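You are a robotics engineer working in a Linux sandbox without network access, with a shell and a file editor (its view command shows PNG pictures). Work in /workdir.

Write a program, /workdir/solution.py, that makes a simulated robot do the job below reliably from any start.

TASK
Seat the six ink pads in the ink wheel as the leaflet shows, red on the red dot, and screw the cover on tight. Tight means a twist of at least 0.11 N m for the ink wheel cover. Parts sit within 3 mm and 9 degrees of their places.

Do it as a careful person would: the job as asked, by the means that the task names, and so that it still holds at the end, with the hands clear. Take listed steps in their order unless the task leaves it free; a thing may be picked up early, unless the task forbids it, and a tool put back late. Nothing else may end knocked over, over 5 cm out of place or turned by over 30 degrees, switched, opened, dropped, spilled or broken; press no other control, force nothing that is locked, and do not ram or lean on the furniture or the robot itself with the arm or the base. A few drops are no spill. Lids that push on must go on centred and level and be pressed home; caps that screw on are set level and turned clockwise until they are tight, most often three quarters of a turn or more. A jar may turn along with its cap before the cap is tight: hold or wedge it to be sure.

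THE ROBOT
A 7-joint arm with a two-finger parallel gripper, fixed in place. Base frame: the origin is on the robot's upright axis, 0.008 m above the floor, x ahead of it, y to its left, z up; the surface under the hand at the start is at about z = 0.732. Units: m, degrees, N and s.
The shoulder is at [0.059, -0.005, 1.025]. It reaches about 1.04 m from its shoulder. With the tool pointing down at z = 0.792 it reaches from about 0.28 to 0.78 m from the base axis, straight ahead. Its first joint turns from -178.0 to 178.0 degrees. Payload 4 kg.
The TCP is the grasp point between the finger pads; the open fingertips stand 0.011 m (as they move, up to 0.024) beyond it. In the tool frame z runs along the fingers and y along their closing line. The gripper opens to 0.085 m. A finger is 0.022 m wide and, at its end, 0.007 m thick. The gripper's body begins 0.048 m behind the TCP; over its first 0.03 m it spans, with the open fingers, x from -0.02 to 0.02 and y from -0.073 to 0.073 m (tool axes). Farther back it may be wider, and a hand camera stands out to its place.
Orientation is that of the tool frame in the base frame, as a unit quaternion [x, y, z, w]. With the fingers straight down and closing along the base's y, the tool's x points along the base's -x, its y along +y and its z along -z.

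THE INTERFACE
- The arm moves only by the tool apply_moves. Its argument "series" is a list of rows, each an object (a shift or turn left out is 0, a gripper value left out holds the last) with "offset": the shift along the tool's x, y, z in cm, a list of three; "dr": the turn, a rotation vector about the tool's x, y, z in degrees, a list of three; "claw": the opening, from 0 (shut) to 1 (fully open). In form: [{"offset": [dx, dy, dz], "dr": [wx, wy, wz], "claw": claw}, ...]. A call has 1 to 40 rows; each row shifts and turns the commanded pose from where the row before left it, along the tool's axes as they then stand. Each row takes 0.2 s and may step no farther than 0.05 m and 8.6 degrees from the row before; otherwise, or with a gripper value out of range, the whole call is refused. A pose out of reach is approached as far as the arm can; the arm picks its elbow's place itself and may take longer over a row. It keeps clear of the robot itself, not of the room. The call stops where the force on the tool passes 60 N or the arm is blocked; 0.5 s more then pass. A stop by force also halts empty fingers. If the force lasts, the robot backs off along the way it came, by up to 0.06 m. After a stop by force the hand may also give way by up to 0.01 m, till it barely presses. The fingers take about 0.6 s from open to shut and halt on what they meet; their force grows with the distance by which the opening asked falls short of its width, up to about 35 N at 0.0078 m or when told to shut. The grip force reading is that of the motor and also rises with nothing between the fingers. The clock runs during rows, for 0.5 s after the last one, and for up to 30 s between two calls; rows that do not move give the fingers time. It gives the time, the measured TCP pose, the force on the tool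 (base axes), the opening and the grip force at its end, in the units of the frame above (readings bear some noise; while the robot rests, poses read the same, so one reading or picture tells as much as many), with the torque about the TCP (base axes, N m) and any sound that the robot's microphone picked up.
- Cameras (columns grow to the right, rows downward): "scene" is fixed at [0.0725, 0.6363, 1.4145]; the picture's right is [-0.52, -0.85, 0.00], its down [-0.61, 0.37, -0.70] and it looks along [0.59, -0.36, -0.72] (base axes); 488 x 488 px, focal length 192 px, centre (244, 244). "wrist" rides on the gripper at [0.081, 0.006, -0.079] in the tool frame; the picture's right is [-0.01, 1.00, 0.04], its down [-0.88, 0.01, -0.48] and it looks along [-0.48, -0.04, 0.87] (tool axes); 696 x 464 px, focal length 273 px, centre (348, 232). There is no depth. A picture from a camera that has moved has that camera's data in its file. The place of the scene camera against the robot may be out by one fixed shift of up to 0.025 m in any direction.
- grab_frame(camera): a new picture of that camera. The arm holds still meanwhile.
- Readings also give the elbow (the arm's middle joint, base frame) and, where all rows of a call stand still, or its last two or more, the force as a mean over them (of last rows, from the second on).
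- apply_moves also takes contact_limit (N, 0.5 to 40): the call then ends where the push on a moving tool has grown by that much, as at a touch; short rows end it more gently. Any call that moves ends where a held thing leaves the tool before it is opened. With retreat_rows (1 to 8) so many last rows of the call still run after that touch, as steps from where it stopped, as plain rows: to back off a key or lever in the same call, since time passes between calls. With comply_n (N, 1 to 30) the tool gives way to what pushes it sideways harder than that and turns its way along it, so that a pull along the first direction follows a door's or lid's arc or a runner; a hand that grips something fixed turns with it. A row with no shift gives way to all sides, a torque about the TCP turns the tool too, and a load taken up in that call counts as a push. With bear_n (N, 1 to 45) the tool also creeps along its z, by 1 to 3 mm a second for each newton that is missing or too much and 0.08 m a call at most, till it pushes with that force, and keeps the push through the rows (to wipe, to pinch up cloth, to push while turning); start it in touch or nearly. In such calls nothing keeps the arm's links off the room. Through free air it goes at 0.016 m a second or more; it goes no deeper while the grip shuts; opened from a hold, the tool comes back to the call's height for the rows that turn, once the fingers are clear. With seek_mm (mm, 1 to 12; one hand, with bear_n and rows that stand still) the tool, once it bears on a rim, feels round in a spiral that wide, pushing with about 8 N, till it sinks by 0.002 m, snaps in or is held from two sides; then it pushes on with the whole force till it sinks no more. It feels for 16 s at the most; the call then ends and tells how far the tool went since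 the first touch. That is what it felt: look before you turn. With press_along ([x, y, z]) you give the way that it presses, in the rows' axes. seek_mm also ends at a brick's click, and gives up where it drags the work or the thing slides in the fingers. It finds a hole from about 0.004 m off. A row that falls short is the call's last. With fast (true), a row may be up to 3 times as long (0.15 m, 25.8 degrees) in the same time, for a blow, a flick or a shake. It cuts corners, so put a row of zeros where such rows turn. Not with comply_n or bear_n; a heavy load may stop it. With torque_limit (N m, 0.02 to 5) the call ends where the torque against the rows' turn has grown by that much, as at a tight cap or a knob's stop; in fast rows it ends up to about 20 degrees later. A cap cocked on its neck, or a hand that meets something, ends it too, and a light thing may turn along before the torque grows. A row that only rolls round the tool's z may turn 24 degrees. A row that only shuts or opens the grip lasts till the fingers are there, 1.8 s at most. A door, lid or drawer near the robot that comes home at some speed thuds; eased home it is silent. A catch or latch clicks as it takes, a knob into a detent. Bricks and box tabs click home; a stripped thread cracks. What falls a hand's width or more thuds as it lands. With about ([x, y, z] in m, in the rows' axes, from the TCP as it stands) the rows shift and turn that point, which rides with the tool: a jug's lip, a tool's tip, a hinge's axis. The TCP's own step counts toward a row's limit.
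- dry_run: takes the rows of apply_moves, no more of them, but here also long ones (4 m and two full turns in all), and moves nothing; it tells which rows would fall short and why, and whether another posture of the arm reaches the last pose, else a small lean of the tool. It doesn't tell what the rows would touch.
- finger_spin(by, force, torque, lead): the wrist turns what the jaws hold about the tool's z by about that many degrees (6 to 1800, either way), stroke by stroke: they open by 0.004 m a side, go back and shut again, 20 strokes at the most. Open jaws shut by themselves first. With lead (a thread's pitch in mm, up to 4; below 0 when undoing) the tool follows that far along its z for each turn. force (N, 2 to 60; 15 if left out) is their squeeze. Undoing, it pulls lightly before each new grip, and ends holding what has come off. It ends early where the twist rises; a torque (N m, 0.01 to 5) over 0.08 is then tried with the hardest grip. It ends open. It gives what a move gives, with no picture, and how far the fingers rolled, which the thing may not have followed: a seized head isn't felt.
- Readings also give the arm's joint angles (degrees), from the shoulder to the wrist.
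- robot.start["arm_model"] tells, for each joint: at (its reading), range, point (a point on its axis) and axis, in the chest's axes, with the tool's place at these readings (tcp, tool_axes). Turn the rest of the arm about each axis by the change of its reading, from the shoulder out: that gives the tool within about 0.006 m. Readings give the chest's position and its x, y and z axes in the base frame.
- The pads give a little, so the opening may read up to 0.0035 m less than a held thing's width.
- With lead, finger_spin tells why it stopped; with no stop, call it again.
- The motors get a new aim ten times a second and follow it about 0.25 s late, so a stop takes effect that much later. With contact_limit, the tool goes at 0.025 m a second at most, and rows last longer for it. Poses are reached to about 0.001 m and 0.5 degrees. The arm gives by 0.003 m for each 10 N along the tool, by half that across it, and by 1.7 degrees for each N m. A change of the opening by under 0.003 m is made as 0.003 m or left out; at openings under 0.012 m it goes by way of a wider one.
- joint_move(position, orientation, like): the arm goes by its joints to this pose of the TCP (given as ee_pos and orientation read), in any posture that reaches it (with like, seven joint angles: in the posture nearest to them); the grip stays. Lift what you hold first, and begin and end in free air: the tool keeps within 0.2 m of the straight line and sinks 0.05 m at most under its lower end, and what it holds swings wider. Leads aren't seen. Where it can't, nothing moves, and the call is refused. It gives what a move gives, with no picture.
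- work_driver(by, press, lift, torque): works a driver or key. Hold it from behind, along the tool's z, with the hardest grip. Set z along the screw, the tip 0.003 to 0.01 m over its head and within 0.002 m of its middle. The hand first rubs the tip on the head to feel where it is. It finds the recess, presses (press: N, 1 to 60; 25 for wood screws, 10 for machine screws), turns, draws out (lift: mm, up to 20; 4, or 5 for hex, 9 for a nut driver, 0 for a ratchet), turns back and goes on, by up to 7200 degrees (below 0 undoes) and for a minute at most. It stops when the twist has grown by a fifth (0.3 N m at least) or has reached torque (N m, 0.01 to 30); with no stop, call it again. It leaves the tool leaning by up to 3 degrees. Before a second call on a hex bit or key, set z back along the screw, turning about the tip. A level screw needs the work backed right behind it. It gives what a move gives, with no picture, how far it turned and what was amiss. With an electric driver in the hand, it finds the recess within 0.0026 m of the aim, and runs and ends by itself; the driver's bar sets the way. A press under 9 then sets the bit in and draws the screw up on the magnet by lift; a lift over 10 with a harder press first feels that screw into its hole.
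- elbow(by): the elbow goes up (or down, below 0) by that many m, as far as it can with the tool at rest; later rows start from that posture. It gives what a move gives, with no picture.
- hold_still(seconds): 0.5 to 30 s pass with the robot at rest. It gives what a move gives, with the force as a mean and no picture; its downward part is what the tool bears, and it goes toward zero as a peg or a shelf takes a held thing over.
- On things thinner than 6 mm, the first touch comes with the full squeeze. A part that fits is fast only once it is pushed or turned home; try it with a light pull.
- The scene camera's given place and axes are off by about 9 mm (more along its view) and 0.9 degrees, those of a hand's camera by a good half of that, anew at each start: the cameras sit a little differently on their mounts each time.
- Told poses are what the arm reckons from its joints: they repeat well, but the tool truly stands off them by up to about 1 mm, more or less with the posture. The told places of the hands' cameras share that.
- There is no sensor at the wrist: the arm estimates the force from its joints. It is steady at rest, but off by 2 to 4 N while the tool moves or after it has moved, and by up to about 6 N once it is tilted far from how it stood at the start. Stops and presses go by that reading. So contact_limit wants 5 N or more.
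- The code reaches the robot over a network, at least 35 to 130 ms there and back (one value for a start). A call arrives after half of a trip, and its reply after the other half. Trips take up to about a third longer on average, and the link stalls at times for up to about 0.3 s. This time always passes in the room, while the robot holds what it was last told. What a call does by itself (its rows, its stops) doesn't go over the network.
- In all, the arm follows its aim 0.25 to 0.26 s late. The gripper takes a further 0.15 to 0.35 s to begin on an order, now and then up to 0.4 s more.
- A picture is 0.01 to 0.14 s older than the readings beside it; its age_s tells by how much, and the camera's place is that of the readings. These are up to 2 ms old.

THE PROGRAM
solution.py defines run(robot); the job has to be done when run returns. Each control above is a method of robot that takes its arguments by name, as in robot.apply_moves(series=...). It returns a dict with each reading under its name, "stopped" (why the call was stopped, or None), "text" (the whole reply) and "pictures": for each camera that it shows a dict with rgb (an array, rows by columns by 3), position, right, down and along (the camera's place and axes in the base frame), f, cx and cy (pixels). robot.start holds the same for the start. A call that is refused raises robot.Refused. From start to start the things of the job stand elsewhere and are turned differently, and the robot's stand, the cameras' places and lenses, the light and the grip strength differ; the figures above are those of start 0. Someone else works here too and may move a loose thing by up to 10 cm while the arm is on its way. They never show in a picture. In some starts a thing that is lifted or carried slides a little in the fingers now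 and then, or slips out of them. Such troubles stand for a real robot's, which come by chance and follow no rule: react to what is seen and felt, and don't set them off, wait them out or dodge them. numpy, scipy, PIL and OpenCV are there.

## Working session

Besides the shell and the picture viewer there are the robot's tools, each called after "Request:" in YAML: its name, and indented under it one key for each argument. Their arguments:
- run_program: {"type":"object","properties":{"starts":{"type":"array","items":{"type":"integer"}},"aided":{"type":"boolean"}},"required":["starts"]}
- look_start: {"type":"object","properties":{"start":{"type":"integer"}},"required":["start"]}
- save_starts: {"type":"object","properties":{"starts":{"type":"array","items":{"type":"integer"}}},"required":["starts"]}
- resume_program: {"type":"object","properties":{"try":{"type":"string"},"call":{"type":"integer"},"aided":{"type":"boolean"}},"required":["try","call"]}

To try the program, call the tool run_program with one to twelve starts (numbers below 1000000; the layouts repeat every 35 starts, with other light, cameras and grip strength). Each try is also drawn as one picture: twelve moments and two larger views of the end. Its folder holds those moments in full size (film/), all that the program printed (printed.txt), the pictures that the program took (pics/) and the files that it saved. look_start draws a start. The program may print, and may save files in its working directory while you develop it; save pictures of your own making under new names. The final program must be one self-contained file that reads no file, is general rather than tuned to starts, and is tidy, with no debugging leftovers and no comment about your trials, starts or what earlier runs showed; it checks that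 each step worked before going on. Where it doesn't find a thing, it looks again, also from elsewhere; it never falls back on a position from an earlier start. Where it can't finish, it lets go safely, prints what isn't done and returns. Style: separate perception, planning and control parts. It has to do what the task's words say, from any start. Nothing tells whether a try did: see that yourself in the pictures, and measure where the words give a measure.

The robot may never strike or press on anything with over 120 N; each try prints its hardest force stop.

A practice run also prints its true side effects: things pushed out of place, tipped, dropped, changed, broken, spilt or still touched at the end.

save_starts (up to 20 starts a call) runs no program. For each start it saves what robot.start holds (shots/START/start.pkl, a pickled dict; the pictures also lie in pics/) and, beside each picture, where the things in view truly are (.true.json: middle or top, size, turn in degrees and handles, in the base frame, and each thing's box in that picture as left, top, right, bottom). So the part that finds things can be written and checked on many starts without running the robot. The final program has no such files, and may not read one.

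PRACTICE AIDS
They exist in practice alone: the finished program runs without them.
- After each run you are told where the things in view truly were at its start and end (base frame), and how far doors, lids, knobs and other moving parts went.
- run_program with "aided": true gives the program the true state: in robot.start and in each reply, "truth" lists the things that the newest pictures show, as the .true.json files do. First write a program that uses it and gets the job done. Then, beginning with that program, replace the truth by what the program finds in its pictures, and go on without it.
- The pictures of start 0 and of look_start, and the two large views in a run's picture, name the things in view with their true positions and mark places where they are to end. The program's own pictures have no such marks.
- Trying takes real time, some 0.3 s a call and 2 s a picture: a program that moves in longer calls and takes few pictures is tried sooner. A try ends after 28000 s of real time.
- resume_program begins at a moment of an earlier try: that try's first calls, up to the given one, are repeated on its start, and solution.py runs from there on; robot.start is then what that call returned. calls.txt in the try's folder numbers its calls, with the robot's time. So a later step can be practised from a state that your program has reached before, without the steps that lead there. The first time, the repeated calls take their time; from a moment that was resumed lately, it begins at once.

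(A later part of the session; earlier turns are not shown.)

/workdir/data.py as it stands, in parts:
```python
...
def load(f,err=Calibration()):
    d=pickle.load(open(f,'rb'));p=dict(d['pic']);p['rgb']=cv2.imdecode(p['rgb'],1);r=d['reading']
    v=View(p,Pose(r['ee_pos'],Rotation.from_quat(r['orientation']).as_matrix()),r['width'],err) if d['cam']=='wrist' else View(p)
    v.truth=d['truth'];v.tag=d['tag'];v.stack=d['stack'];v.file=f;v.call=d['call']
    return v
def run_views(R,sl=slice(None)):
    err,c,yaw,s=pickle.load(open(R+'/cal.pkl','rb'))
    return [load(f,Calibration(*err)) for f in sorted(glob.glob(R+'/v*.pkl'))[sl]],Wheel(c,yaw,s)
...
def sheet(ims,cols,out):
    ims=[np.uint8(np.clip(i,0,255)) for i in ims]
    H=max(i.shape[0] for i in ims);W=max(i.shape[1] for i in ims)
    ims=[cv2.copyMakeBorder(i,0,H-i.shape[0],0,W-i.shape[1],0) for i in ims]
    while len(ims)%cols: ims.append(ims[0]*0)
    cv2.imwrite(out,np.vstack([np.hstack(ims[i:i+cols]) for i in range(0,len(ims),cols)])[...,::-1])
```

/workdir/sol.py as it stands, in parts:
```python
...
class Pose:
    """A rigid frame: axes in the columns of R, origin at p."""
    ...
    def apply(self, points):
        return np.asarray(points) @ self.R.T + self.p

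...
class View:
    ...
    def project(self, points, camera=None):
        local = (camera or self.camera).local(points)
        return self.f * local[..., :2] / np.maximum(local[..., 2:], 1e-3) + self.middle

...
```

```bash
cd /workdir; cat runs/013_start0/log.txt; tail -32 runs/013_start2/moves.txt | cut -c1-260
```

```text
27 v11 wheel [624.3 203.8 750.5] -5.2 1.030
40 v17 stock ('red', 'orange', 'yellow', 'blue', 'green', 'purple') [5, 21, 51, 138, -131, -97]
47 v20  there red 0.95 [ 0.2 -0.  -0.  -0.   0.  -0.2]
47 v20 locate red [701.9  64.9  -0. ] tilt 0 ERR [-0.6  0.3 -0.3] yaw 0 true tilt 0
47 v20  plan 0.0 head 165 pitch 0 cost 0.0 roll -95->-38
51 v21  there red 0.94 [ 0.1  0.  -0.  -0.   0.   0.4]
54 v22   held 0.93 [ 0.2 -0.3  0.   0.   0.   0.2] w 30.1
54 v22   held 0.94 [-0.1 -0.3  0.2 -0.   0.5  0.3] w 30.1
58 v23   held 0.28 [ 0.1 -0.1  0.   0.   0.   0. ] w 30.1
58 v23   held 0.94 [ 0.3  0.2  1.3  0.   0.2 -0.1] w 30.1
58 v23  rim (array([-0.4,  0.5]), -0.5)
61 v23  lower gap 0.8 [ 0.2 -0.5 -0.8 -0.  -0.   0.2] [-1.4, -0.5, 4.0]
64 v24  there red 0.92 [-0.   0.5 -0.  -0.  -0.  -0.1]
71 v27  there orange 0.94 [ 0.1  0.3 -0.  -0.  -0.  -0.2]
71 v27 locate orange [762.4 -49.4  -6.5] tilt 0 ERR [0.2 0.6 0.2] yaw -1 true tilt 0
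71 v27  plan 1.0 head 165 pitch 20 cost 1.0 roll 10->-95
75 v28  there orange 0.85 [ 0.6  0.  -0.  -0.   0.   0.3]
78 v29   held 0.95 [-0.3 -0.1 -0.  -0.  -0.   0. ] w 30.1
78 v29   held 0.96 [-0.3 -0.1  0.  -0.  -0.3  0. ] w 30.1
82 v30   held 0.94 [ 0.  -0.1  0.   0.   0.  -0.1] w 30.1
82 v30   held 0.94 [-0.1 -0.1  0.1  0.  -0.2 -0.1] w 30.1
82 v30  rim (array([ 0.5, -0.2]), 0.8)
85 v30  lower gap 0.6 [ 0.2 -0.6 -0.6  0.1 -0.1  0. ] [1.9, 1.9, 1.1]
88 v31  there orange 0.80 [-0.6 -0.1  0.   0.  -0.  -0.6]
95 v34  there yellow 0.94 [ 0.1  0.1  0.   0.   0.  -0. ]
95 v34 locate yellow [510.8 261.4  -0. ] tilt 0 ERR [-0.   0.2 -0.3] yaw 0 true tilt 0
95 v34  plan 0.0 head -165 pitch 0 cost 0.0 roll 32->-127
99 v35  there yellow 0.90 [-0.   0.  -0.  -0.  -0.   0.1]
102 v36   held 0.98 [ 0.2 -0.1  0.  -0.   0.   0. ] w 30.1
102 v36   held 0.98 [ 0.1 -0.1  0.2 -0.  -0.1  0. ] w 30.1
106 v37   held 0.85 [ 0.1 -0.1  0.  -0.   0.   0. ] w 30.1
106 v37   held 0.96 [ 0.   0.1  0.4 -0.   1.1 -0.1] w 30.1
106 v37  rim (array([ 0.3, -0. ]), -0.2)
109 v37  lower gap 0.6 [ 0.  -0.8 -0.6  0.1  0.2 -0.2] [1.3, 1.8, 2.8]
112 v38  there yellow 0.86 [-0.   0.4 -0.   0.  -0.  -0.9]
119 v41  there blue 0.93 [ 0.3  0.4 -0.  -0.  -0.   0.3]
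119 v41 locate blue [453.6  86.8  -6.5] tilt 0 ERR [0.  0.1 0.2] yaw -1 true tilt 0
119 v41  plan 0.2 head 165 pitch 0 cost 0.0 roll -20->137
123 v42  there blue 0.86 [ 0.4 -0.2 -0.  -0.  -0.  -0.1]
126 v43   held 0.97 [ 0.4 -0.2  0.  -0.   0.   0.2] w 30.1
126 v43   held 0.98 [-0.  -0.3  0.4 -0.  -0.1  0.2] w 30.1
130 v44   held 0.97 [ 0.   0.2  0.  -0.  -0.  -0.1] w 30.1
130 v44   held 0.98 [ 0.   0.1  0.2  0.  -0.9 -0.1] w 30.1
130 v44  rim (array([-0. ,  0.2]), -0.2)
133 v44  lower gap 0.2 [-0.   0.6 -0.2  0.   0.2 -0.1] [1.8, 0.2, 2.7]
136 v45  there blue 0.94 [-0.7 -0.7 -0.  -0.  -0.   0.4]
143 v48  there green 0.93 [-0.3 -0.2 -0.   0.  -0.   0.3]
143 v48 locate green [590.8  50.6  -0. ] tilt 0 ERR [-0.8  0.3 -0.3] yaw 1 true tilt 0
143 v48  plan 0.0 head 165 pitch 0 cost 0.0 roll 15->74
147 v49  there green 0.91 [ 0.5 -0.3 -0.  -0.   0.  -0.8]
150 v50   held 0.93 [ 0.2 -0.4  0.  -0.   0.   0.3] w 30.1
150 v50   held 0.93 [-0.1 -0.4  0.3 -0.   0.2  0.3] w 30.1
154 v51   held 0.97 [ 0.   0.1  0.  -0.   0.   0. ] w 30.1
154 v51   held 0.96 [-0.   0.1  0.1 -0.  -0.   0. ] w 30.1
154 v51  rim (array([-0. ,  0.1]), -0.2)
157 v51  lower gap 0.2 [ 0.3  0.2 -0.2 -0.   0.3  0.4] [1.1, -1.1, 3.2]
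160 v52  there green 0.85 [ 0.6 -0.7 -0.   0.  -0.  -1.3]
167 v55  there purple 0.81 [-0.2  0.3  0.  -0.  -0.   0.9]
167 v55 locate purple [594.1  -8.6   0. ] tilt 0 ERR [-0.3  0.6 -0.3] yaw 0 true tilt 0
167 v55  plan 0.1 head 15 pitch 0 cost 0.0 roll 8->-133
171 v56  there purple 0.94 [-0.3 -0.1 -0.   0.   0.  -1.9]
174 v57   held 0.79 [ 0.3 -0.2  0.   0.  -0.  -0. ] w 30.1
174 v57   held 0.80 [ 0.  -0.2  0.3  0.  -0.7 -0. ] w 30.1
178 v58   held 0.82 [ 0. -0.  0.  0.  0. -0.] w 30.1
178 v58   held 0.83 [-0.1 -0.   0.2  0.  -0.6 -0. ] w 30.1
178 v58  rim (array([0.4, 0.5]), 0.0)
181 v58  lower gap 0.2 [-0.4  0.4 -0.2  0.1  0.2 -0.2] [0.4, 1.8, 2.7]
184 v59  there purple 0.96 [ 0.3  0.4  0.  -0.   0.   0. ]
208 v70 SEARCH cover
222 v76  there cover 0.99 [ 0.5 -0.4 -0.  -0.   0.   1.1]
222 v76 locate cover [620.  403.1  -0. ] tilt 0 ERR [-1.   0.1 -0.6] yaw 91 true tilt 0
222 v76  plan 0.0 head 105 pitch 0 cost 0.0 roll -112->-95
226 v77  there cover 0.98 [ 0.4  0.3 -0.  -0.  -0.   1.1]
229 v78   held 0.98 [-0.1 -0.2 -0.   0.  -0.  -0. ] w 30.7
229 v78   held 0.98 [-0.1 -0.2  0.1  0.  -0.4 -0. ] w 30.7
232 v79   held 0.99 [ 0.  0.  0. -0.  0. -0.] w 30.7
232 v79   held 0.99 [-0.1  0.   0.2 -0.  -0.2 -0. ] w 30.7
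232 v79  rim (array([0.1, 0. ]), -0.2)
236 v79  lower gap 1.0 [-0.4  0.1 -1.   0.1 -0.1  0.2] [-0.9, 1.5, 4.3]
245 v82  there cover 0.97 [-0.1 -0.1 -0.   0.   0.  -0.4]
245 v82 locate cover [623.  203.7  16. ] tilt 1 ERR [-0.5 -0.2 -0.6] yaw 92 true tilt 0
264 v85  there cover 0.97 [ 0.3 -0.6  0.  -0.   0.  -1.3]
264 v85 locate cover [624.  203.8  12.2] tilt 0 ERR [ 0.  -0.2 -1.4] yaw -177 true tilt 0
212 apply_ {'series': 11, 'contact_limit': 6.0} t 381.9 [0.6582, 0.0968, 0.8133] F [0.7, 1.2, 1.7] Tz 0.06 w 0.0273 q [32, 61, 57, 72, -56, 73, -79] stopped in row 11: the force on the tool changed by as much as was asked; the commanded po follow<feel<lower<g<
213 apply_ {'series': 1} t 383.1 [0.6582, 0.0967, 0.8133] F [0.5, 0.9, 1.7] Tz 0.03 w 0.0359 q [32, 61, 57, 72, -56, 73, -79]  grip<release<set_cover<persist<work
214 apply_ {'series': 5} t 384.8 [0.6585, 0.0969, 0.8415] F [-0.3, 1.8, 0.6] Tz -0.35 w 0.0359 q [32, 59, 58, 70, -54, 76, -80]  follow<move<rise<release<set_cover<persist<work
215 apply_ {'series': 1} t 386.0 [0.6585, 0.0969, 0.8414] F [-0.3, 1.8, 0.6] Tz -0.33 w 0.0651 q [32, 59, 58, 70, -54, 76, -80]  grip<locate<g<set_cover<persist<work
216 apply_ {'series': 7} t 388.1 [0.6311, 0.0763, 0.8711] F [0.4, 0.7, 0.5] Tz 0.01 w 0.0651 q [37, 58, 68, 74, -54, 80, -114]  follow<travel<look_from<locate<g<set_cover<persist<work
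217 PIC 69 look<look_from<locate<g<set_cover<persist<work
218 apply_ {'series': 18} t 392.5 [0.6917, 0.0854, 0.8713] F [-0.4, -0.3, 0.5] Tz -0.01 w 0.0651 q [24, 57, 43, 55, -36, 78, -10]  follow<travel<look_from<locate<g<set_cover<persist<work
219 PIC 70 look<look_from<locate<g<set_cover<persist<work
220 apply_ {'series': 18} t 396.9 [0.6531, 0.1324, 0.8713] F [1.5, 0.6, 0.0] Tz -0.07 w 0.0651 q [21, 49, 19, 65, -15, 68, 96]  follow<travel<look_from<locate<g<set_cover<persist<work
221 PIC 71 look<look_from<locate<g<set_cover<persist<work
222 apply_ {'series': 8} t 399.6 [0.6587, 0.0978, 0.8521] F [-0.3, 1.4, 0.7] Tz -0.11 w 0.0651 q [23, 52, 31, 66, -26, 68, 53]  follow<travel<tighten<persist<work
223 apply_ {'series': 1} t 400.8 [0.6587, 0.0979, 0.8522] F [-0.3, 1.4, 0.9] Tz -0.08 w 0.0359 q [23, 52, 31, 66, -26, 68, 53]  grip<tighten<persist<work
224 apply_ {'series': 12, 'contact_limit': 8} t 403.8 [0.6586, 0.0984, 0.8125] F [0.1, 0.7, 1.9] Tz 0.16 w 0.0359 q [23, 55, 29, 68, -26, 64, 53]  follow<move<tighten<persist<work
225 finger {'by': 1000, 'force': 30, 'torque': 0.2, 'lead': 1.25} t 468.9 [0.6586, 0.0978, 0.8104] F [0.2, 1.1, 0.7] Tz -0.14 w 0.0413 q [30, 58, 44, 69, -40, 68, -170] fingers rolled: 950.0 strokes: 6 spin<tighten<persist<work
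226 finger {'by': 1000, 'force': 30, 'torque': 0.2, 'lead': 1.25} t 491.5 [0.6583, 0.0977, 0.8099] F [0.8, 0.4, -0.9] Tz -0.17 w 0.0413 q [14, 53, 11, 68, -10, 60, -42] fingers rolled: 21.0 strokes: 2 stopped: the twist at the wrist rose to the torque asked fo
227 apply_ {'series': 1} t 492.8 [0.6584, 0.0978, 0.81] F [1.2, 0.5, -1.1] Tz -0.1 w 0.0275 q [14, 53, 11, 68, -10, 60, -42]  grip<tighten<persist<work
228 apply_ {'series': 2} t 493.8 [0.6584, 0.0978, 0.81] F [1.5, -0.1, -1.2] Tz 0.07 w 0.0275 q [14, 53, 11, 68, -10, 60, -42]  follow<tighten<persist<work
229 apply_ {'series': 2} t 494.9 [0.6584, 0.0978, 0.81] F [1.5, 0.0, -1.0] Tz 0.14 w 0.0275 q [14, 53, 11, 68, -10, 60, -43]  follow<tighten<persist<work
230 apply_ {'series': 2} t 495.9 [0.6584, 0.0978, 0.8099] F [1.0, -0.1, -0.3] Tz 0.0 w 0.0275 q [15, 53, 11, 68, -10, 60, -44]  follow<tighten<persist<work
231 apply_ {'series': 2} t 497.0 [0.6584, 0.0978, 0.8099] F [1.1, 0.2, -0.3] Tz 0.07 w 0.0275 q [15, 53, 11, 68, -10, 60, -45]  follow<tighten<persist<work
232 apply_ {'series': 2} t 498.0 [0.6583, 0.0979, 0.81] F [0.4, 0.7, 0.2] Tz 0.34 w 0.0275 q [15, 53, 12, 68, -11, 60, -46]  follow<tighten<persist<work
233 apply_ {'series': 1} t 499.2 [0.6583, 0.0979, 0.81] F [0.4, 0.9, -0.1] Tz -0.08 w 0.0424 q [15, 53, 12, 68, -11, 60, -46]  grip<tighten<persist<work
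234 apply_ {'series': 6} t 501.1 [0.6582, 0.0977, 0.8401] F [-0.2, 1.5, -0.6] Tz -0.21 w 0.0424 q [15, 51, 12, 66, -10, 64, -46]  follow<move<rise<tighten<persist<work
235 apply_ {'series': 1} t 502.5 [0.6582, 0.0977, 0.8399] F [-0.2, 1.5, -0.6] Tz -0.21 w 0.0651 q [15, 51, 12, 66, -10, 64, -46]  grip<locate<g<tighten<persist<work
236 apply_ {'series': 11} t 505.4 [0.6467, 0.0647, 0.8713] F [-0.3, 2.1, 0.4] Tz -0.24 w 0.0651 q [20, 48, 28, 70, -23, 67, -102]  follow<travel<look_from<locate<g<tighten<persist<work
237 PIC 72 look<look_from<locate<g<tighten<persist<work
238 apply_ {'series': 18} t 509.9 [0.6933, 0.1037, 0.8712] F [0.6, 0.5, 0.1] Tz -0.13 w 0.0651 q [10, 54, 1, 53, 0, 73, 0]  follow<travel<look_from<locate<g<tighten<persist<work
239 PIC 73 look<look_from<locate<g<tighten<persist<work
240 apply_ {'series': 18} t 514.3 [0.637, 0.1248, 0.8714] F [1.0, 1.1, 1.3] Tz -0.14 w 0.0651 q [-1, 50, -27, 68, 22, 68, 103]  follow<travel<look_from<locate<g<tighten<persist<work
241 PIC 74 look<look_from<locate<g<tighten<persist<work
242 PIC 75 
243 PIC 76 
```

View /workdir/runs/013_start0/film.png

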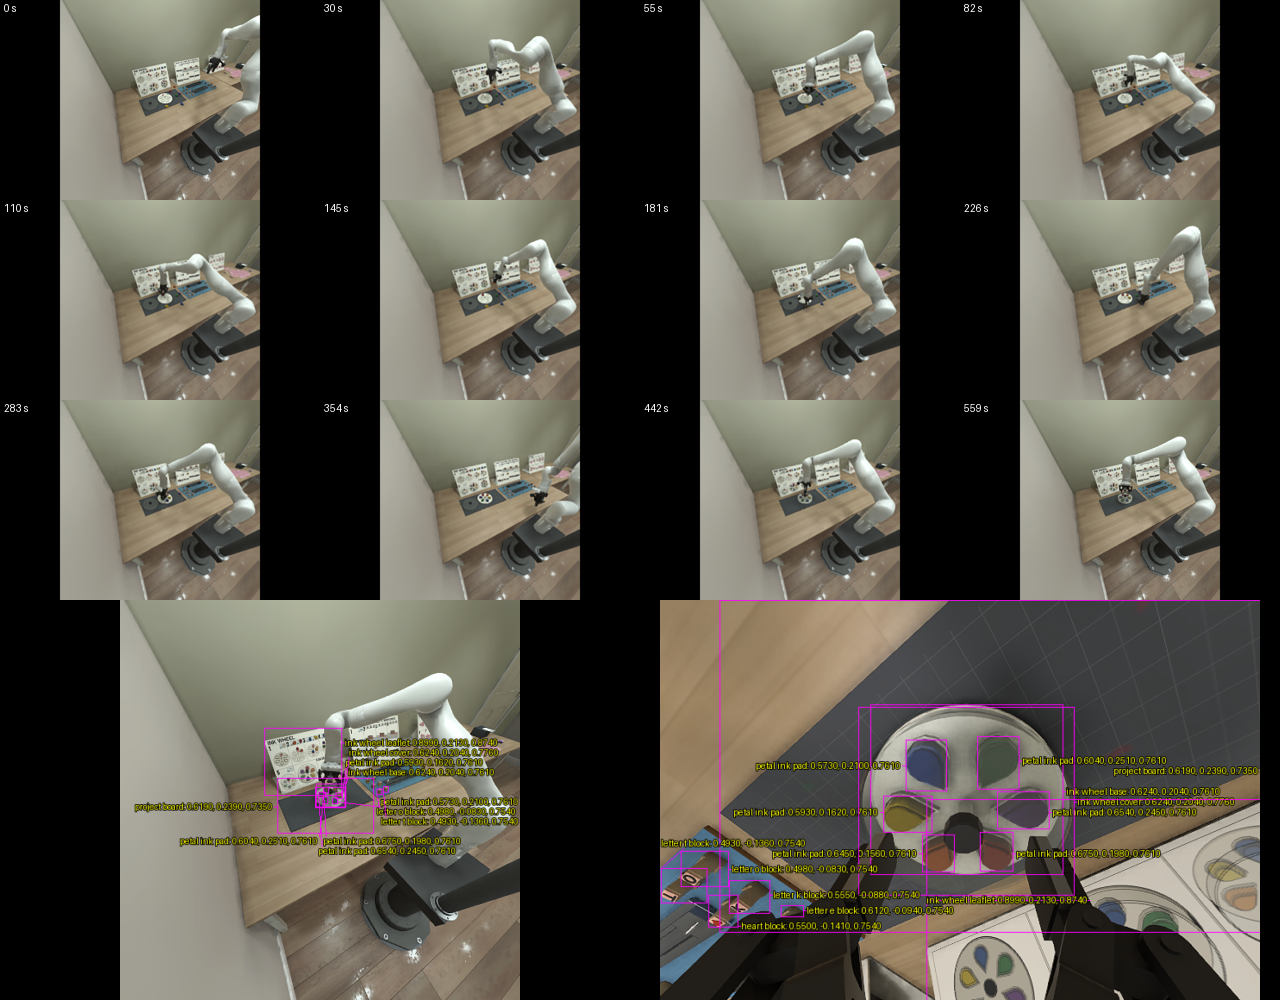

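```bash
cd /workdir && for k in 2 8; do grep -v "held\| there\| rim" runs/013_start$k/log.txt; done; for k in 0 8; do grep -A9 "finger" runs/013_start$k/moves.txt | cut -c1-230|head -12; done; sed -n 185,192p runs/013_start0/moves.txt | cut -c1-150
```

```text
27 v11 wheel [658.9  98.  757.1] 0.5 0.923
40 v17 stock ('red', 'orange', 'yellow', 'blue', 'purple', 'green') [5, 22, 54, 141, -131, -96]
47 v20 locate red [ 620.9 -193.6   -2.4] tilt 11 ERR [ 1.2  1.1 -0.1] yaw -0 true tilt 12
47 v20  plan 0.0 head 165 pitch 0 cost 0.0 roll -82->-23
61 v23  lower gap 2.3 [-0.5  0.2 -2.3  0.  -0.  -0.1] [-1.7, 1.2, 1.6]
71 v27 locate orange [ 804.  -228.9   -6.5] tilt 0 ERR [1.3 0.  1. ] yaw -0 true tilt 0
71 v27  plan 2.8 head -145 pitch 25 cost 2.8 roll -52->-29
85 v30  lower gap 3.0 [ 1.  -0.5 -2.8 -0.3  0.2  0.4] [-2.3, 2.0, 1.4]
88 v31  NOT THERE orange 0.81 [-1.8 -0.6  0.  -0.  -0.  -2.7]
95 v34 locate orange [683.9  54.3  10.9] tilt 0 ERR [0.4 0.8 0.4] yaw -1 true tilt 0
102 v37 locate yellow [476.6 109.3  -6.5] tilt 0 ERR [0.7 0.2 0.9] yaw 1 true tilt 0
102 v37  plan 0.3 head 165 pitch 0 cost 0.0 roll -17->-139
116 v40  lower gap 0.3 [ 0.7  0.2 -0.3  0.2  0.2 -0.4] [-0.4, 0.3, 2.6]
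126 v44 locate blue [419.7 -67.6  -6.5] tilt 0 ERR [0.7 0.5 0.9] yaw 0 true tilt 0
126 v44  plan 0.0 head -15 pitch 0 cost 0.0 roll 9->-24
140 v47  lower gap 0.4 [ 0.4 -0.1 -0.4  0.3 -0.3 -0.1] [0.0, 1.5, 2.0]
150 v51 locate purple [ 668.2 -140.5   -0. ] tilt 0 ERR [0.6 0.4 0.5] yaw 1 true tilt 0
150 v51  plan 0.0 head -15 pitch 0 cost 0.0 roll -88->-88
164 v54  lower gap 0.2 [-0.2 -0.5 -0.2  0.1  0.1  0.4] [-0.7, 0.7, 3.8]
174 v58 locate green [600.5 -35.2  -0. ] tilt 0 ERR [0.8 0.3 0.5] yaw 0 true tilt 0
174 v58  plan 0.2 head 15 pitch 0 cost 0.0 roll 82->-117
188 v61  lower gap 0.1 [ 0.1  0.2 -0.1  0.1  0.1 -0.4] [0.0, 1.0, 2.2]
198 v65 locate cover [685.5 332.3   0. ] tilt 0 ERR [0.5 0.3 0.7] yaw 131 true tilt 0
198 v65  plan 0.2 head 75 pitch 5 cost 0.2 roll -122->-114
212 v68  lower gap 0.5 [-0.1  0.2 -0.5 -0.2  0.1 -0.1] [0.7, 1.2, 1.7]
221 v71 locate cover [659.3  97.   14.5] tilt 1 ERR [1.  0.3 0.3] yaw 121 true tilt 0
241 v74 locate cover [658.4  98.3  10.9] tilt 0 ERR [ 0.4  0.3 -0.3] yaw -147 true tilt 0
27 v11 wheel [678.2 222.6 761. ] -3.2 1.001
40 v17 stock ('red', 'orange', 'yellow', 'purple', 'green', 'blue') [11, 27, 54, 139, -129, -92]
47 v20 locate red [800.7  88.   -6.5] tilt 0 ERR [0.3 1.3 0.7] yaw -2 true tilt 0
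47 v20  plan 3.2 head -165 pitch 5 cost 3.2 roll -99->-6
61 v23  lower gap 4.2 [ 0.7 -0.5 -4.1  0.3  0.1  0.2] [0.0, -0.4, 0.5]
63 v23  lower gap 6.8 [-0.   0.5 -6.8 -0.2 -0.3 -0.5] [-0.2, -1.5, 1.5]
65 v23  lower gap 4.3 [-0.5 -0.1 -4.3 -0.2  0.3  0.2] [-0.2, -1.3, 1.1]
75 v27 locate orange [ 717.  -116.9   -0. ] tilt 0 ERR [0.8 0.7 0.2] yaw -0 true tilt 0
75 v27  plan 0.0 head 15 pitch 0 cost 0.0 roll 53->117
89 v30  lower gap 0.2 [-0.4  0.6 -0.2 -0.  -0.1 -0. ] [-0.1, -0.5, 1.3]
99 v34 locate yellow [504.9  30.5  -3.1] tilt 8 ERR [ 1.2 -0.5  1.2] yaw 5 true tilt 15
99 v34  plan 0.0 head -15 pitch 0 cost 0.0 roll 113->25
113 v37  lower gap 5.7 [ 0.2  0.3 -5.7  0.1  0.1 -0.2] [0.0, -1.0, 0.6]
115 v37  lower gap 3.3 [ 0.3 -0.7 -3.3  0.2  0.2  0.3] [-0.4, -1.2, 0.8]
117 v37  lower gap 3.4 [-0.5  1.  -3.4  0.  -0.4  0. ] [-1.0, -1.2, 0.5]
127 v41 locate purple [650.   23.8   0. ] tilt 0 ERR [0.5 1.9 0.2] yaw -1 true tilt 0
127 v41  plan 0.0 head 15 pitch 0 cost 0.0 roll 48->-10
141 v44  lower gap 0.0 [ 0.1 -0.1 -0.   0.  -0.1  0. ] [-2.3, -1.0, 6.8]
151 v48 locate green [754.9 -40.5  -0. ] tilt 0 ERR [1.1 1.2 0.2] yaw -1 true tilt 0
151 v48  plan 0.0 head -15 pitch 0 cost 0.0 roll 110->-103
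165 v51  lower gap -0.1 [-0.4  0.1  0.1  0.2 -0.1 -0.3] [0.1, -1.8, 0.5]
175 v55 locate blue [587.3 -36.2   0. ] tilt 0 ERR [1.9 1.  0.2] yaw -0 true tilt 0
175 v55  plan 0.0 head -165 pitch 0 cost 0.0 roll -112->49
189 v58  lower gap 0.6 [ 0.   0.1 -0.6  0.2 -0.3  0.2] [-0.4, -0.7, 1.2]
199 v62 locate cover [746.8 398.    0. ] tilt 0 ERR [0.8 1.  0.5] yaw -94 true tilt 0
199 v62  plan 1.0 head 165 pitch 20 cost 1.0 roll -17->-35
213 v65  lower gap 0.7 [ 0.1 -0.2 -0.7  0.   0.1 -0.1] [0.3, -0.5, -0.4]
222 v68 locate cover [678.1 221.1  16.6] tilt 2 ERR [0.4 0.7 1.1] yaw -121 true tilt 0
240 v71 locate cover [678.6 222.5  11.8] tilt 0 ERR [ 0.6  1.5 -0.7] yaw -175 true tilt 0
249 finger {'by': 1000, 'force': 30, 'torque': 0.2, 'lead': 1.25} t 511.4 [0.6243, 0.2038, 0.8101] F [0.9, 3.2, 2.4] Tz -0.17 w 0.0461 q [38, 55, 37, 72, -33, 63, -162] fingers rolled: 930.0 strokes: 6 spin<tighten<persist<work
250 finger {'by': 1000, 'force': 30, 'torque': 0.2, 'lead': 1.25} t 536.0 [0.6243, 0.204, 0.8106] F [-0.2, 2.2, 2.2] Tz 0.05 w 0.0448 q [17, 52, -6, 70, 6, 58, -5] fingers rolled: 42.0 strokes: 2 stopped: the twist at the wrist ro
251 apply_ {'series': 1} t 538.0 [0.6243, 0.2039, 0.8106] F [-0.6, 1.8, 2.1] Tz 0.16 w 0.0301 q [17, 52, -6, 70, 6, 58, -5]  grip<tighten<persist<work
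252 apply_ {'series': 2} t 539.0 [0.6243, 0.2039, 0.8106] F [0.1, 1.5, 2.2] Tz 0.23 w 0.0301 q [17, 52, -6, 70, 6, 58, -6]  follow<tighten<persist<work
253 apply_ {'series': 2} t 540.0 [0.6243, 0.2039, 0.8105] F [0.1, 1.4, 2.6] Tz 0.2 w 0.0301 q [17, 52, -6, 70, 6, 58, -7]  follow<tighten<persist<work
254 apply_ {'series': 2} t 541.0 [0.6243, 0.2039, 0.8105] F [-0.6, 0.7, 2.0] Tz 0.07 w 0.0301 q [17, 52, -6, 70, 5, 58, -8]  follow<tighten<persist<work
255 apply_ {'series': 2} t 542.0 [0.6243, 0.2039, 0.8105] F [0.5, 0.7, 2.1] Tz 0.45 w 0.0301 q [17, 52, -6, 70, 5, 58, -8]  follow<tighten<persist<work
256 apply_ {'series': 1} t 543.2 [0.6242, 0.2039, 0.8105] F [1.8, 1.0, 2.4] Tz -0.1 w 0.0461 q [17, 52, -5, 70, 5, 58, -9]  grip<tighten<persist<work
257 apply_ {'series': 5} t 544.8 [0.6242, 0.2038, 0.8316] F [1.5, 2.3, 0.4] Tz -0.18 w 0.0461 q [17, 50, -5, 69, 5, 60, -9]  follow<move<rise<tighten<persist<work
258 apply_ {'series': 1} t 546.0 [0.6241, 0.2037, 0.8315] F [1.3, 2.6, 0.3] Tz -0.18 w 0.0646 q [17, 50, -5, 69, 5, 60, -9]  grip<locate<g<tighten<persist<work
259 apply_ {'series': 17} t 550.1 [0.6173, 0.1699, 0.869] F [0.1, 1.0, -0.2] Tz -0.14 w 0.0646 q [29, 47, 23, 71, -18, 66, -104]  follow<travel<look_from<locate<g<tighten<persist<work
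226 finger {'by': 1000, 'force': 30, 'torque': 0.2, 'lead': 1.25} t 489.6 [0.6781, 0.2225, 0.8179] F [-0.2, -1.8, 0.0] Tz 0.21 w 0.0445 q [32, 61, 32, 53, -29, 72, -163] fingers rolled: 920.0 strokes: 6 spin<tighten<persist<work
227 finger {'by': 1000, 'force': 30, 'torque': 0.2, 'lead': 1.25} t 526.8 [0.6778, 0.2224, 0.8179] F [-0.5, -2.2, 0.4] Tz -0.01 w 0.0445 q [21, 59, 3, 53, -3, 68, -36] fingers rolled: 193.0 strokes: 4 stopped: the twist at the wri
228 apply_ {'series': 1} t 528.2 [0.6778, 0.2224, 0.8179] F [-1.0, -2.3, 0.6] Tz 0.02 w 0.0293 q [21, 59, 3, 53, -3, 68, -36]  grip<tighten<persist<work
229 apply_ {'series': 2} t 529.3 [0.6778, 0.2224, 0.8179] F [-0.1, -2.0, 0.6] Tz 0.18 w 0.0293 q [21, 59, 3, 53, -3, 68, -36]  follow<tighten<persist<work
230 apply_ {'series': 2} t 530.4 [0.6778, 0.2224, 0.8179] F [-0.5, -1.9, 1.9] Tz 0.18 w 0.0293 q [21, 59, 4, 53, -4, 68, -37]  follow<tighten<persist<work
231 apply_ {'series': 2} t 531.4 [0.6778, 0.2224, 0.8179] F [-1.0, -2.1, 0.5] Tz 0.5 w 0.0293 q [21, 59, 4, 53, -4, 68, -38]  follow<tighten<persist<work
232 apply_ {'series': 1} t 532.6 [0.6778, 0.2224, 0.8179] F [-1.0, -0.9, -0.2] Tz -0.04 w 0.0445 q [21, 59, 4, 53, -4, 68, -38]  grip<tighten<persist<work
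233 apply_ {'series': 5} t 534.2 [0.6774, 0.2224, 0.8424] F [-1.3, -3.1, 0.6] Tz 0.06 w 0.0445 q [21, 57, 4, 52, -4, 71, -38]  follow<move<rise<tighten<persist<work
234 apply_ {'series': 1} t 535.5 [0.6774, 0.2224, 0.8422] F [-1.1, -3.3, 0.5] Tz 0.05 w 0.0654 q [21, 57, 4, 52, -4, 70, -38]  grip<locate<g<tighten<persist<work
235 apply_ {'series': 16} t 539.3 [0.6566, 0.1958, 0.8801] F [-0.8, -1.5, 0.3] Tz 0.03 w 0.0654 q [30, 53, 28, 58, -23, 74, -136]  follow<travel<look_from<locate<g<tighten<persist<work
236 PIC 69 look<look_from<locate<g<tighten<persist<work
185 apply_ {'series': 1} t 337.7 [0.6564, 0.25, 0.8327] F [0.6, 2.1, 2.5] Tz -0.14 w 0.0646 q [40, 62, 46, 55, -41, 77, -112]  grip<locate<g<set_cover
186 apply_ {'series': 27} t 343.7 [0.2599, -0.0975, 0.8328] F [0.5, 1.5, 2.8] Tz 0.02 w 0.0646 q [21, 38, 69, 133, -38, 56, -103]  follow<travel<look_
187 PIC 60 look<look_from<locate<g<set_cover<persist<work
188 apply_ {'series': 18} t 348.1 [0.216, -0.0731, 0.8464] F [1.8, 0.5, 1.2] Tz 0.02 w 0.0646 q [3, 18, 37, 140, -14, 42, -13]  follow<travel<look_fro
189 PIC 61 look<look_from<locate<g<set_cover<persist<work
190 apply_ {'series': 18} t 352.4 [0.2159, -0.1241, 0.8391] F [2.2, 2.8, 3.2] Tz 0.07 w 0.0646 q [-30, 20, 8, 135, -1, 41, 99]  follow<travel<look_fro
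191 PIC 62 look<look_from<locate<g<set_cover<persist<work
192 apply_ {'series': 1} t 354.3 [0.216, -0.1241, 0.8392] F [2.1, 2.5, 3.3] Tz 0.07 w 0.0 q [-30, 19, 8, 135, -1, 41, 99]  grip<look_over<search<g<loc
```

```bash
cd /workdir && sed -n 4,27p runs/013_start2/log.txt; sed -n 4,16p runs/013_start8/log.txt; grep -A13 "locate yellow" runs/013_start8/log.txt
cat > heldview.py <<'E'
import sys
from data import *
def crop(v,pts,pad=30,z=3):
    lo=np.maximum(pts.min(0)-pad,0).astype(int);hi=(pts.max(0)+pad).astype(int)
    return cv2.resize(v.rgb[lo[1]:hi[1],lo[0]:hi[0]],None,fx=z,fy=z,interpolation=cv2.INTER_CUBIC),lambda p:np.int32(np.rint(((p-lo)+.5)*z-.5))
def held(R,k):
    V,w=run_views(R,slice(k,k+1));v=V[0]
    p0,R0,p1,R1=pickle.load(open(f'{R}/held{k:03d}.pkl','rb'))
    solid=(knob_solid if v.tag=='cover' else pad_solid)(w.scale)
    im,f=crop(v,v.project(Pose(p0,R0).apply(solid)))
    for P,c in((Pose(p0,R0),(255,255,255)),(Pose(p1,R1),(0,255,255))):
        cv2.polylines(im,[cv2.convexHull(f(v.project(P.apply(solid))))],True,c,1)
    return im
if __name__=='__main__':
    sheet([held('runs/'+a.split(':')[0],int(k)) for a in sys.argv[1:] for k in a.split(':')[1].split(',')],4,'t.png')
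E
python heldview.py 013_start2:22,23,29,30 013_start8:22,23,36,37
```

```text
47 v20 locate red [ 620.9 -193.6   -2.4] tilt 11 ERR [ 1.2  1.1 -0.1] yaw -0 true tilt 12
47 v20  plan 0.0 head 165 pitch 0 cost 0.0 roll -82->-23
51 v21  there red 0.83 [ 0.2 -0.7 -0.  -0.  -0.  -0.6]
54 v22   held 0.90 [ 0.4  0.1  0.  -0.   0.   0. ] w 27.3
54 v22   held 0.92 [ 0.2  0.1  0.5 -0.  -1.3  0. ] w 27.3
58 v23   held 0.59 [ 0.1  0.1  0.   0.   0.  -0.1] w 27.3
58 v23   held 0.95 [ 0.3  0.2  0.8 -0.  -0.3 -0.1] w 27.3
58 v23  rim (array([ 0.4, -0.6]), 0.0)
61 v23  lower gap 2.3 [-0.5  0.2 -2.3  0.  -0.  -0.1] [-1.7, 1.2, 1.6]
64 v24  there red 0.89 [-0.7 -0.2 -0.  -0.   0.  -1. ]
71 v27  there orange 0.97 [ 0.1 -0.  -0.  -0.   0.  -0.6]
71 v27 locate orange [ 804.  -228.9   -6.5] tilt 0 ERR [1.3 0.  1. ] yaw -0 true tilt 0
71 v27  plan 2.8 head -145 pitch 25 cost 2.8 roll -52->-29
75 v28  there orange 0.91 [ 0.3 -0.1  0.   0.   0.   1.1]
78 v29   held 0.82 [-0.4 -0.  -0.   0.  -0.  -0.1] w 27.5
78 v29   held 0.83 [-0.2 -0.1 -0.3  0.  -0.4 -0. ] w 27.5
82 v30   held 0.86 [ 0.1 -0.2  0.  -0.   0.   0. ] w 27.5
82 v30   held 0.88 [ 0.  -0.   0.3  0.  -0.2 -0. ] w 27.5
82 v30  rim (array([-0.7,  0.2]), 0.2)
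85 v30  lower gap 3.0 [ 1.  -0.5 -2.8 -0.3  0.2  0.4] [-2.3, 2.0, 1.4]
88 v31  NOT THERE orange 0.81 [-1.8 -0.6  0.  -0.  -0.  -2.7]
95 v34  there orange 0.94 [ 0.   0.3 -0.  -0.  -0.  -1.1]
95 v34 locate orange [683.9  54.3  10.9] tilt 0 ERR [0.4 0.8 0.4] yaw -1 true tilt 0
102 v37  there yellow 0.91 [-0.8 -0.3 -0.   0.   0.  -0.6]
47 v20 locate red [800.7  88.   -6.5] tilt 0 ERR [0.3 1.3 0.7] yaw -2 true tilt 0
47 v20  plan 3.2 head -165 pitch 5 cost 3.2 roll -99->-6
51 v21  there red 0.72 [ 0.4 -0.2 -0.   0.  -0.   1.8]
54 v22   held 0.60 [ 1.4 -0.1  0.  -0.   0.   0.1] w 28.5
54 v22   held 0.85 [ 0.5 -0.2  1.4 -0.   0.6  0.3] w 28.5
58 v23   held 0.52 [-0.1  0.1 -0.   0.  -0.  -0. ] w 28.5
58 v23   held 0.76 [-0.4  0.3 -1.1 -0.   1.9  0.1] w 28.5
58 v23  rim (array([-0.1, -0.2]), 0.0)
61 v23  lower gap 4.2 [ 0.7 -0.5 -4.1  0.3  0.1  0.2] [0.0, -0.4, 0.5]
63 v23  lower gap 6.8 [-0.   0.5 -6.8 -0.2 -0.3 -0.5] [-0.2, -1.5, 1.5]
65 v23  lower gap 4.3 [-0.5 -0.1 -4.3 -0.2  0.3  0.2] [-0.2, -1.3, 1.1]
68 v24  there red 0.92 [-0.9 -0.1 -0.  -0.  -0.   0.3]
75 v27  there orange 0.90 [ 0.3 -0.3 -0.  -0.  -0.  -0. ]
99 v34 locate yellow [504.9  30.5  -3.1] tilt 8 ERR [ 1.2 -0.5  1.2] yaw 5 true tilt 15
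99 v34  plan 0.0 head -15 pitch 0 cost 0.0 roll 113->25
103 v35  there yellow 0.80 [-1.   0.7 -0.   0.  -0.  -2.7]
106 v36   held 0.62 [ 1.2  0.1  0.  -0.   0.   0. ] w 30.8
106 v36   held 0.76 [ 0.2  0.2  1.4 -0.  -1.1  0. ] w 30.8
110 v37   held 0.77 [-0.1  0.2 -0.  -0.  -0.  -0. ] w 30.8
110 v37   held 0.79 [-0.   0.2 -0.3 -0.  -0.2  0. ] w 30.8
110 v37  rim (array([-0.2,  0. ]), 0.0)
113 v37  lower gap 5.7 [ 0.2  0.3 -5.7  0.1  0.1 -0.2] [0.0, -1.0, 0.6]
115 v37  lower gap 3.3 [ 0.3 -0.7 -3.3  0.2  0.2  0.3] [-0.4, -1.2, 0.8]
117 v37  lower gap 3.4 [-0.5  1.  -3.4  0.  -0.4  0. ] [-1.0, -1.2, 0.5]
120 v38  there yellow 0.83 [ 0.6  0.1 -0.   0.  -0.  -1.2]
127 v41  there purple 0.90 [ 0.1  0.   0.   0.   0.  -0.2]
127 v41 locate purple [650.   23.8   0. ] tilt 0 ERR [0.5 1.9 0.2] yaw -1 true tilt 0
```

View /workdir/t.png

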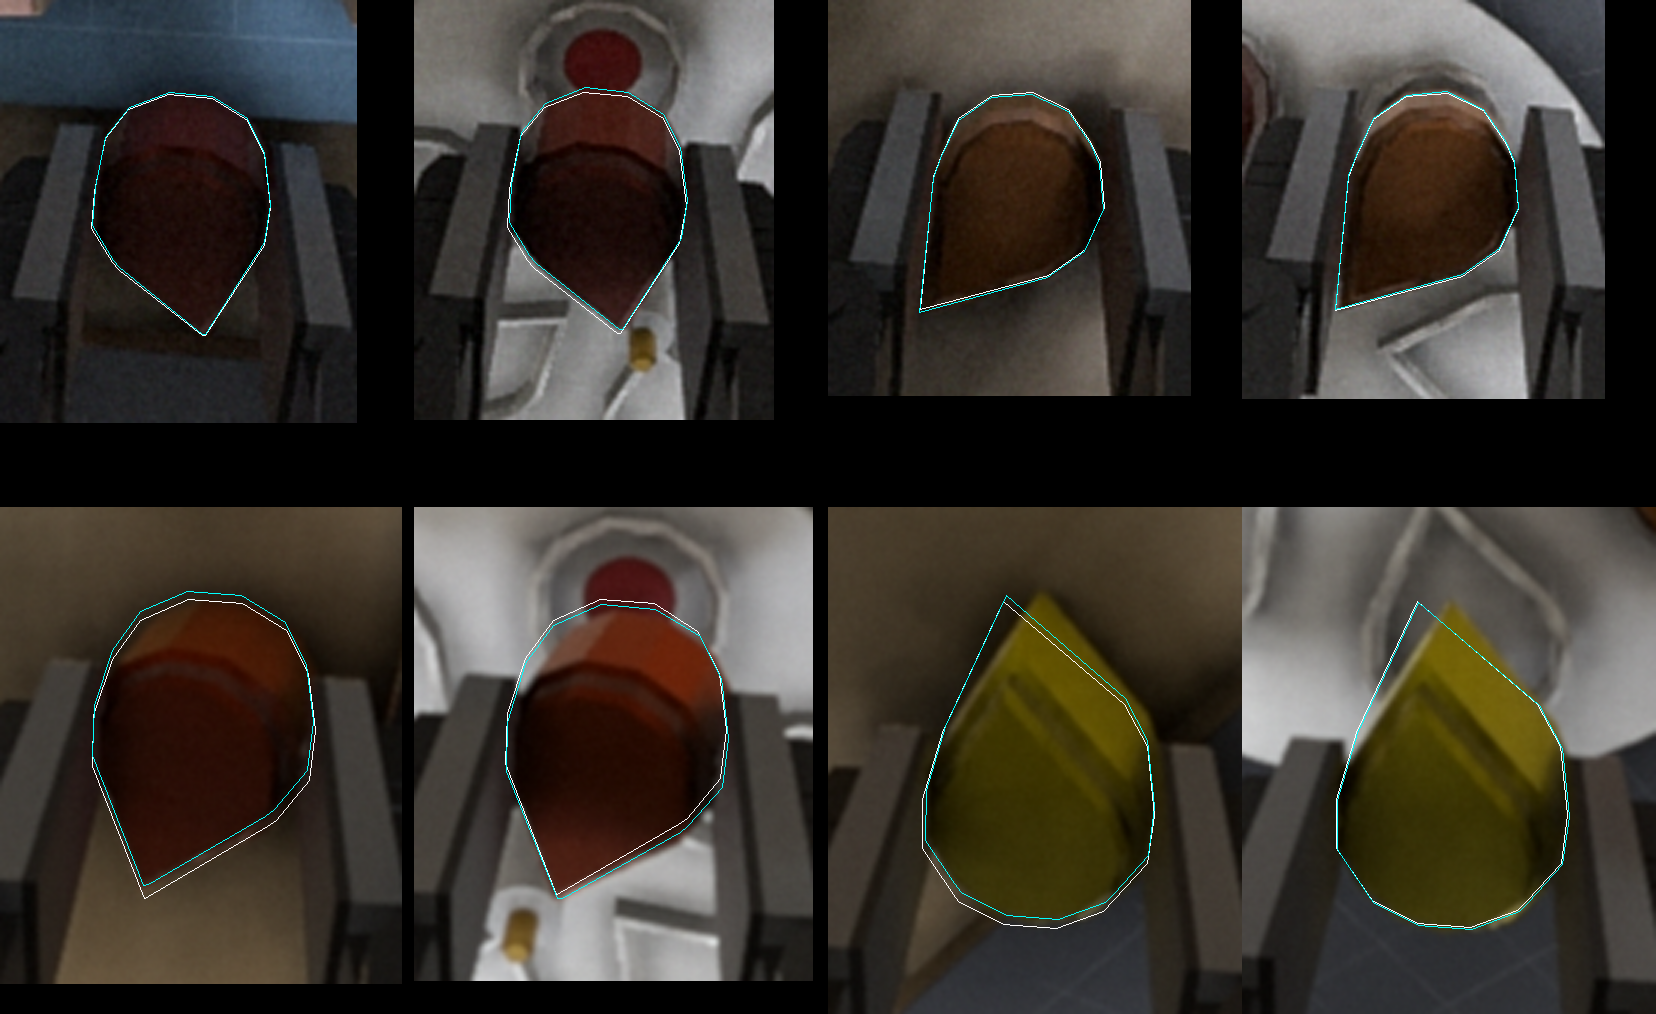

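```bash
cd /workdir && sed -n 50,67p runs/013_start8/moves.txt | cut -c1-190; sed -n 50,63p runs/013_start2/moves.txt | cut -c1-190
```

```text
50 apply_ {'series': 7} t 94.3 [0.7897, 0.088, 0.8078] F [-2.0, -0.4, 0.9] Tz 0.28 w 0.0388 q [18, 65, 24, 46, -16, 61, -95]  follow<move<pick<seat_pad<<lambda><persist<work
51 PIC 21 look<pick<seat_pad<<lambda><persist<work
52 apply_ {'series': 13, 'contact_limit': 8} t 97.7 [0.7971, 0.0889, 0.7767] F [-2.0, -1.0, 4.9] Tz 0.26 w 0.0391 q [17, 68, 23, 44, -16, 60, -95]  follow<pick<seat_pad<<lambda><persist<work
53 apply_ {'series': 1} t 98.9 [0.7978, 0.0891, 0.7775] F [-1.4, -2.1, 5.7] Tz 0.23 w 0.0285 q [17, 68, 23, 44, -16, 59, -95]  grip<pick<seat_pad<<lambda><persist<work
54 PIC 22 look<pick<seat_pad<<lambda><persist<work
55 apply_ {'series': 8} t 101.5 [0.7977, 0.0882, 0.8457] F [-0.5, 0.0, -0.1] Tz 0.13 w 0.0285 q [17, 64, 24, 40, -16, 68, -95]  follow<move<carry<seat_pad<<lambda><persist<work
56 apply_ {'series': 16} t 105.3 [0.7325, 0.2186, 0.8463] F [0.5, -1.8, 0.8] Tz 0.21 w 0.0285 q [19, 63, 2, 38, -2, 74, -5]  follow<travel<carry<seat_pad<<lambda><persist<work
57 apply_ {'series': 4} t 106.7 [0.7331, 0.2185, 0.831] F [-0.7, -1.0, 1.8] Tz 0.24 w 0.0285 q [19, 64, 4, 40, -4, 72, -4]  follow<move<seat_pad<<lambda><persist<work
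58 PIC 23 look<seat_pad<<lambda><persist<work
59 apply_ {'series': 5, 'contact_limit': 10} t 108.7 [0.734, 0.2188, 0.8158] F [-0.7, -1.7, -0.4] Tz 0.33 w 0.0285 q [19, 67, 4, 35, -4, 76, -4]  follow<move<lower<g<seat_pad<<lambda><persis
60 apply_ {'series': 4, 'contact_limit': 10} t 110.2 [0.7338, 0.2198, 0.8064] F [0.1, -1.7, -0.5] Tz 0.29 w 0.0285 q [19, 67, 4, 36, -4, 74, -4]  follow<move<lower<g<seat_pad<<lambda><persis
61 apply_ {'series': 11, 'contact_limit': 6.0} t 112.5 [0.734, 0.2202, 0.8005] F [0.0, -0.4, 0.5] Tz 0.25 w 0.0285 q [19, 68, 4, 36, -4, 74, -4] stopped in row 8: the force on the tool chang
62 apply_ {'series': 2, 'contact_limit': 10} t 113.5 [0.7319, 0.2188, 0.8033] F [-0.6, -0.9, 1.0] Tz 0.17 w 0.0285 q [19, 68, 5, 36, -4, 74, -4]  follow<move<lower<g<seat_pad<<lambda><persis
63 apply_ {'series': 9, 'contact_limit': 6.0} t 115.2 [0.732, 0.2188, 0.8031] F [-0.2, -1.5, 1.5] Tz 0.16 w 0.0285 q [19, 68, 5, 36, -4, 74, -4] stopped in row 5: the force on the tool chang
64 apply_ {'series': 3, 'contact_limit': 10} t 116.5 [0.7341, 0.22, 0.8057] F [-1.2, -1.3, 0.8] Tz 0.09 w 0.0285 q [19, 67, 5, 36, -4, 74, -5]  follow<move<lower<g<seat_pad<<lambda><persist<
65 apply_ {'series': 10, 'contact_limit': 6.0} t 118.7 [0.7342, 0.2199, 0.8006] F [-0.2, -1.3, 1.1] Tz 0.26 w 0.0285 q [19, 68, 5, 36, -4, 74, -5] stopped in row 8: the force on the tool cha
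66 apply_ {'series': 1} t 119.9 [0.735, 0.2205, 0.8007] F [0.1, -0.7, 0.8] Tz 0.32 w 0.0388 q [19, 68, 5, 36, -4, 74, -5]  grip<release<seat_pad<<lambda><persist<work
67 apply_ {'series': 7} t 121.9 [0.7347, 0.2204, 0.8435] F [1.3, -1.5, -0.1] Tz 0.11 w 0.0388 q [19, 66, 5, 32, -4, 79, -5]  follow<move<rise<release<seat_pad<<lambda><persist<work
50 apply_ {'series': 6} t 87.2 [0.6172, -0.1873, 0.8089] F [-0.5, 1.4, 1.7] Tz -0.02 w 0.0367 q [13, 57, 52, 81, -40, 56, -58]  follow<move<pick<seat_pad<<lambda><persist<work
51 PIC 21 look<pick<seat_pad<<lambda><persist<work
52 apply_ {'series': 13, 'contact_limit': 8} t 90.7 [0.6188, -0.1886, 0.7738] F [-0.4, 1.6, 1.9] Tz 0.0 w 0.0367 q [12, 60, 50, 81, -41, 53, -57]  follow<pick<seat_pad<<lambda><persist<work
53 apply_ {'series': 1} t 91.9 [0.6188, -0.1886, 0.774] F [-0.6, 1.8, 1.9] Tz 0.0 w 0.0273 q [12, 60, 50, 81, -41, 53, -57]  grip<pick<seat_pad<<lambda><persist<work
54 PIC 22 look<pick<seat_pad<<lambda><persist<work
55 apply_ {'series': 7} t 94.1 [0.6193, -0.188, 0.838] F [-1.1, 0.8, -0.4] Tz -0.34 w 0.0273 q [14, 55, 54, 79, -38, 60, -58]  follow<move<carry<seat_pad<<lambda><persist<work
56 apply_ {'series': 15} t 97.8 [0.7109, 0.0981, 0.837] F [-0.8, -0.6, 0.6] Tz -0.02 w 0.0273 q [19, 60, 30, 50, -27, 75, -11]  follow<travel<carry<seat_pad<<lambda><persist<work
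57 apply_ {'series': 4} t 99.4 [0.7109, 0.0979, 0.8205] F [0.7, 0.2, 0.9] Tz 0.03 w 0.0273 q [19, 61, 30, 51, -27, 73, -10]  follow<move<seat_pad<<lambda><persist<work
58 PIC 23 look<seat_pad<<lambda><persist<work
59 apply_ {'series': 5, 'contact_limit': 10} t 101.3 [0.7105, 0.0968, 0.8075] F [0.5, 1.0, 1.1] Tz -0.03 w 0.0273 q [19, 61, 29, 53, -27, 70, -9]  follow<move<lower<g<seat_pad<<lambda><persi
60 apply_ {'series': 4, 'contact_limit': 10} t 102.8 [0.7113, 0.0979, 0.7983] F [-0.3, 2.4, 1.4] Tz 0.05 w 0.0273 q [20, 62, 31, 53, -29, 70, -8]  follow<move<lower<g<seat_pad<<lambda><persi
61 apply_ {'series': 11, 'contact_limit': 6.0} t 105.3 [0.7103, 0.098, 0.7908] F [-1.7, 1.2, 1.6] Tz 0.08 w 0.0273 q [20, 63, 31, 54, -29, 69, -8] stopped in row 9: the force on the tool cha
62 apply_ {'series': 1} t 106.5 [0.7114, 0.0975, 0.7906] F [-1.0, 1.8, 0.2] Tz -0.03 w 0.0367 q [20, 63, 31, 53, -29, 69, -8]  grip<release<seat_pad<<lambda><persist<work
63 apply_ {'series': 7} t 108.5 [0.7113, 0.0978, 0.8405] F [0.2, 1.5, 0.3] Tz -0.28 w 0.0367 q [20, 60, 31, 51, -27, 75, -10]  follow<move<rise<release<seat_pad<<lambda><persist<work
```

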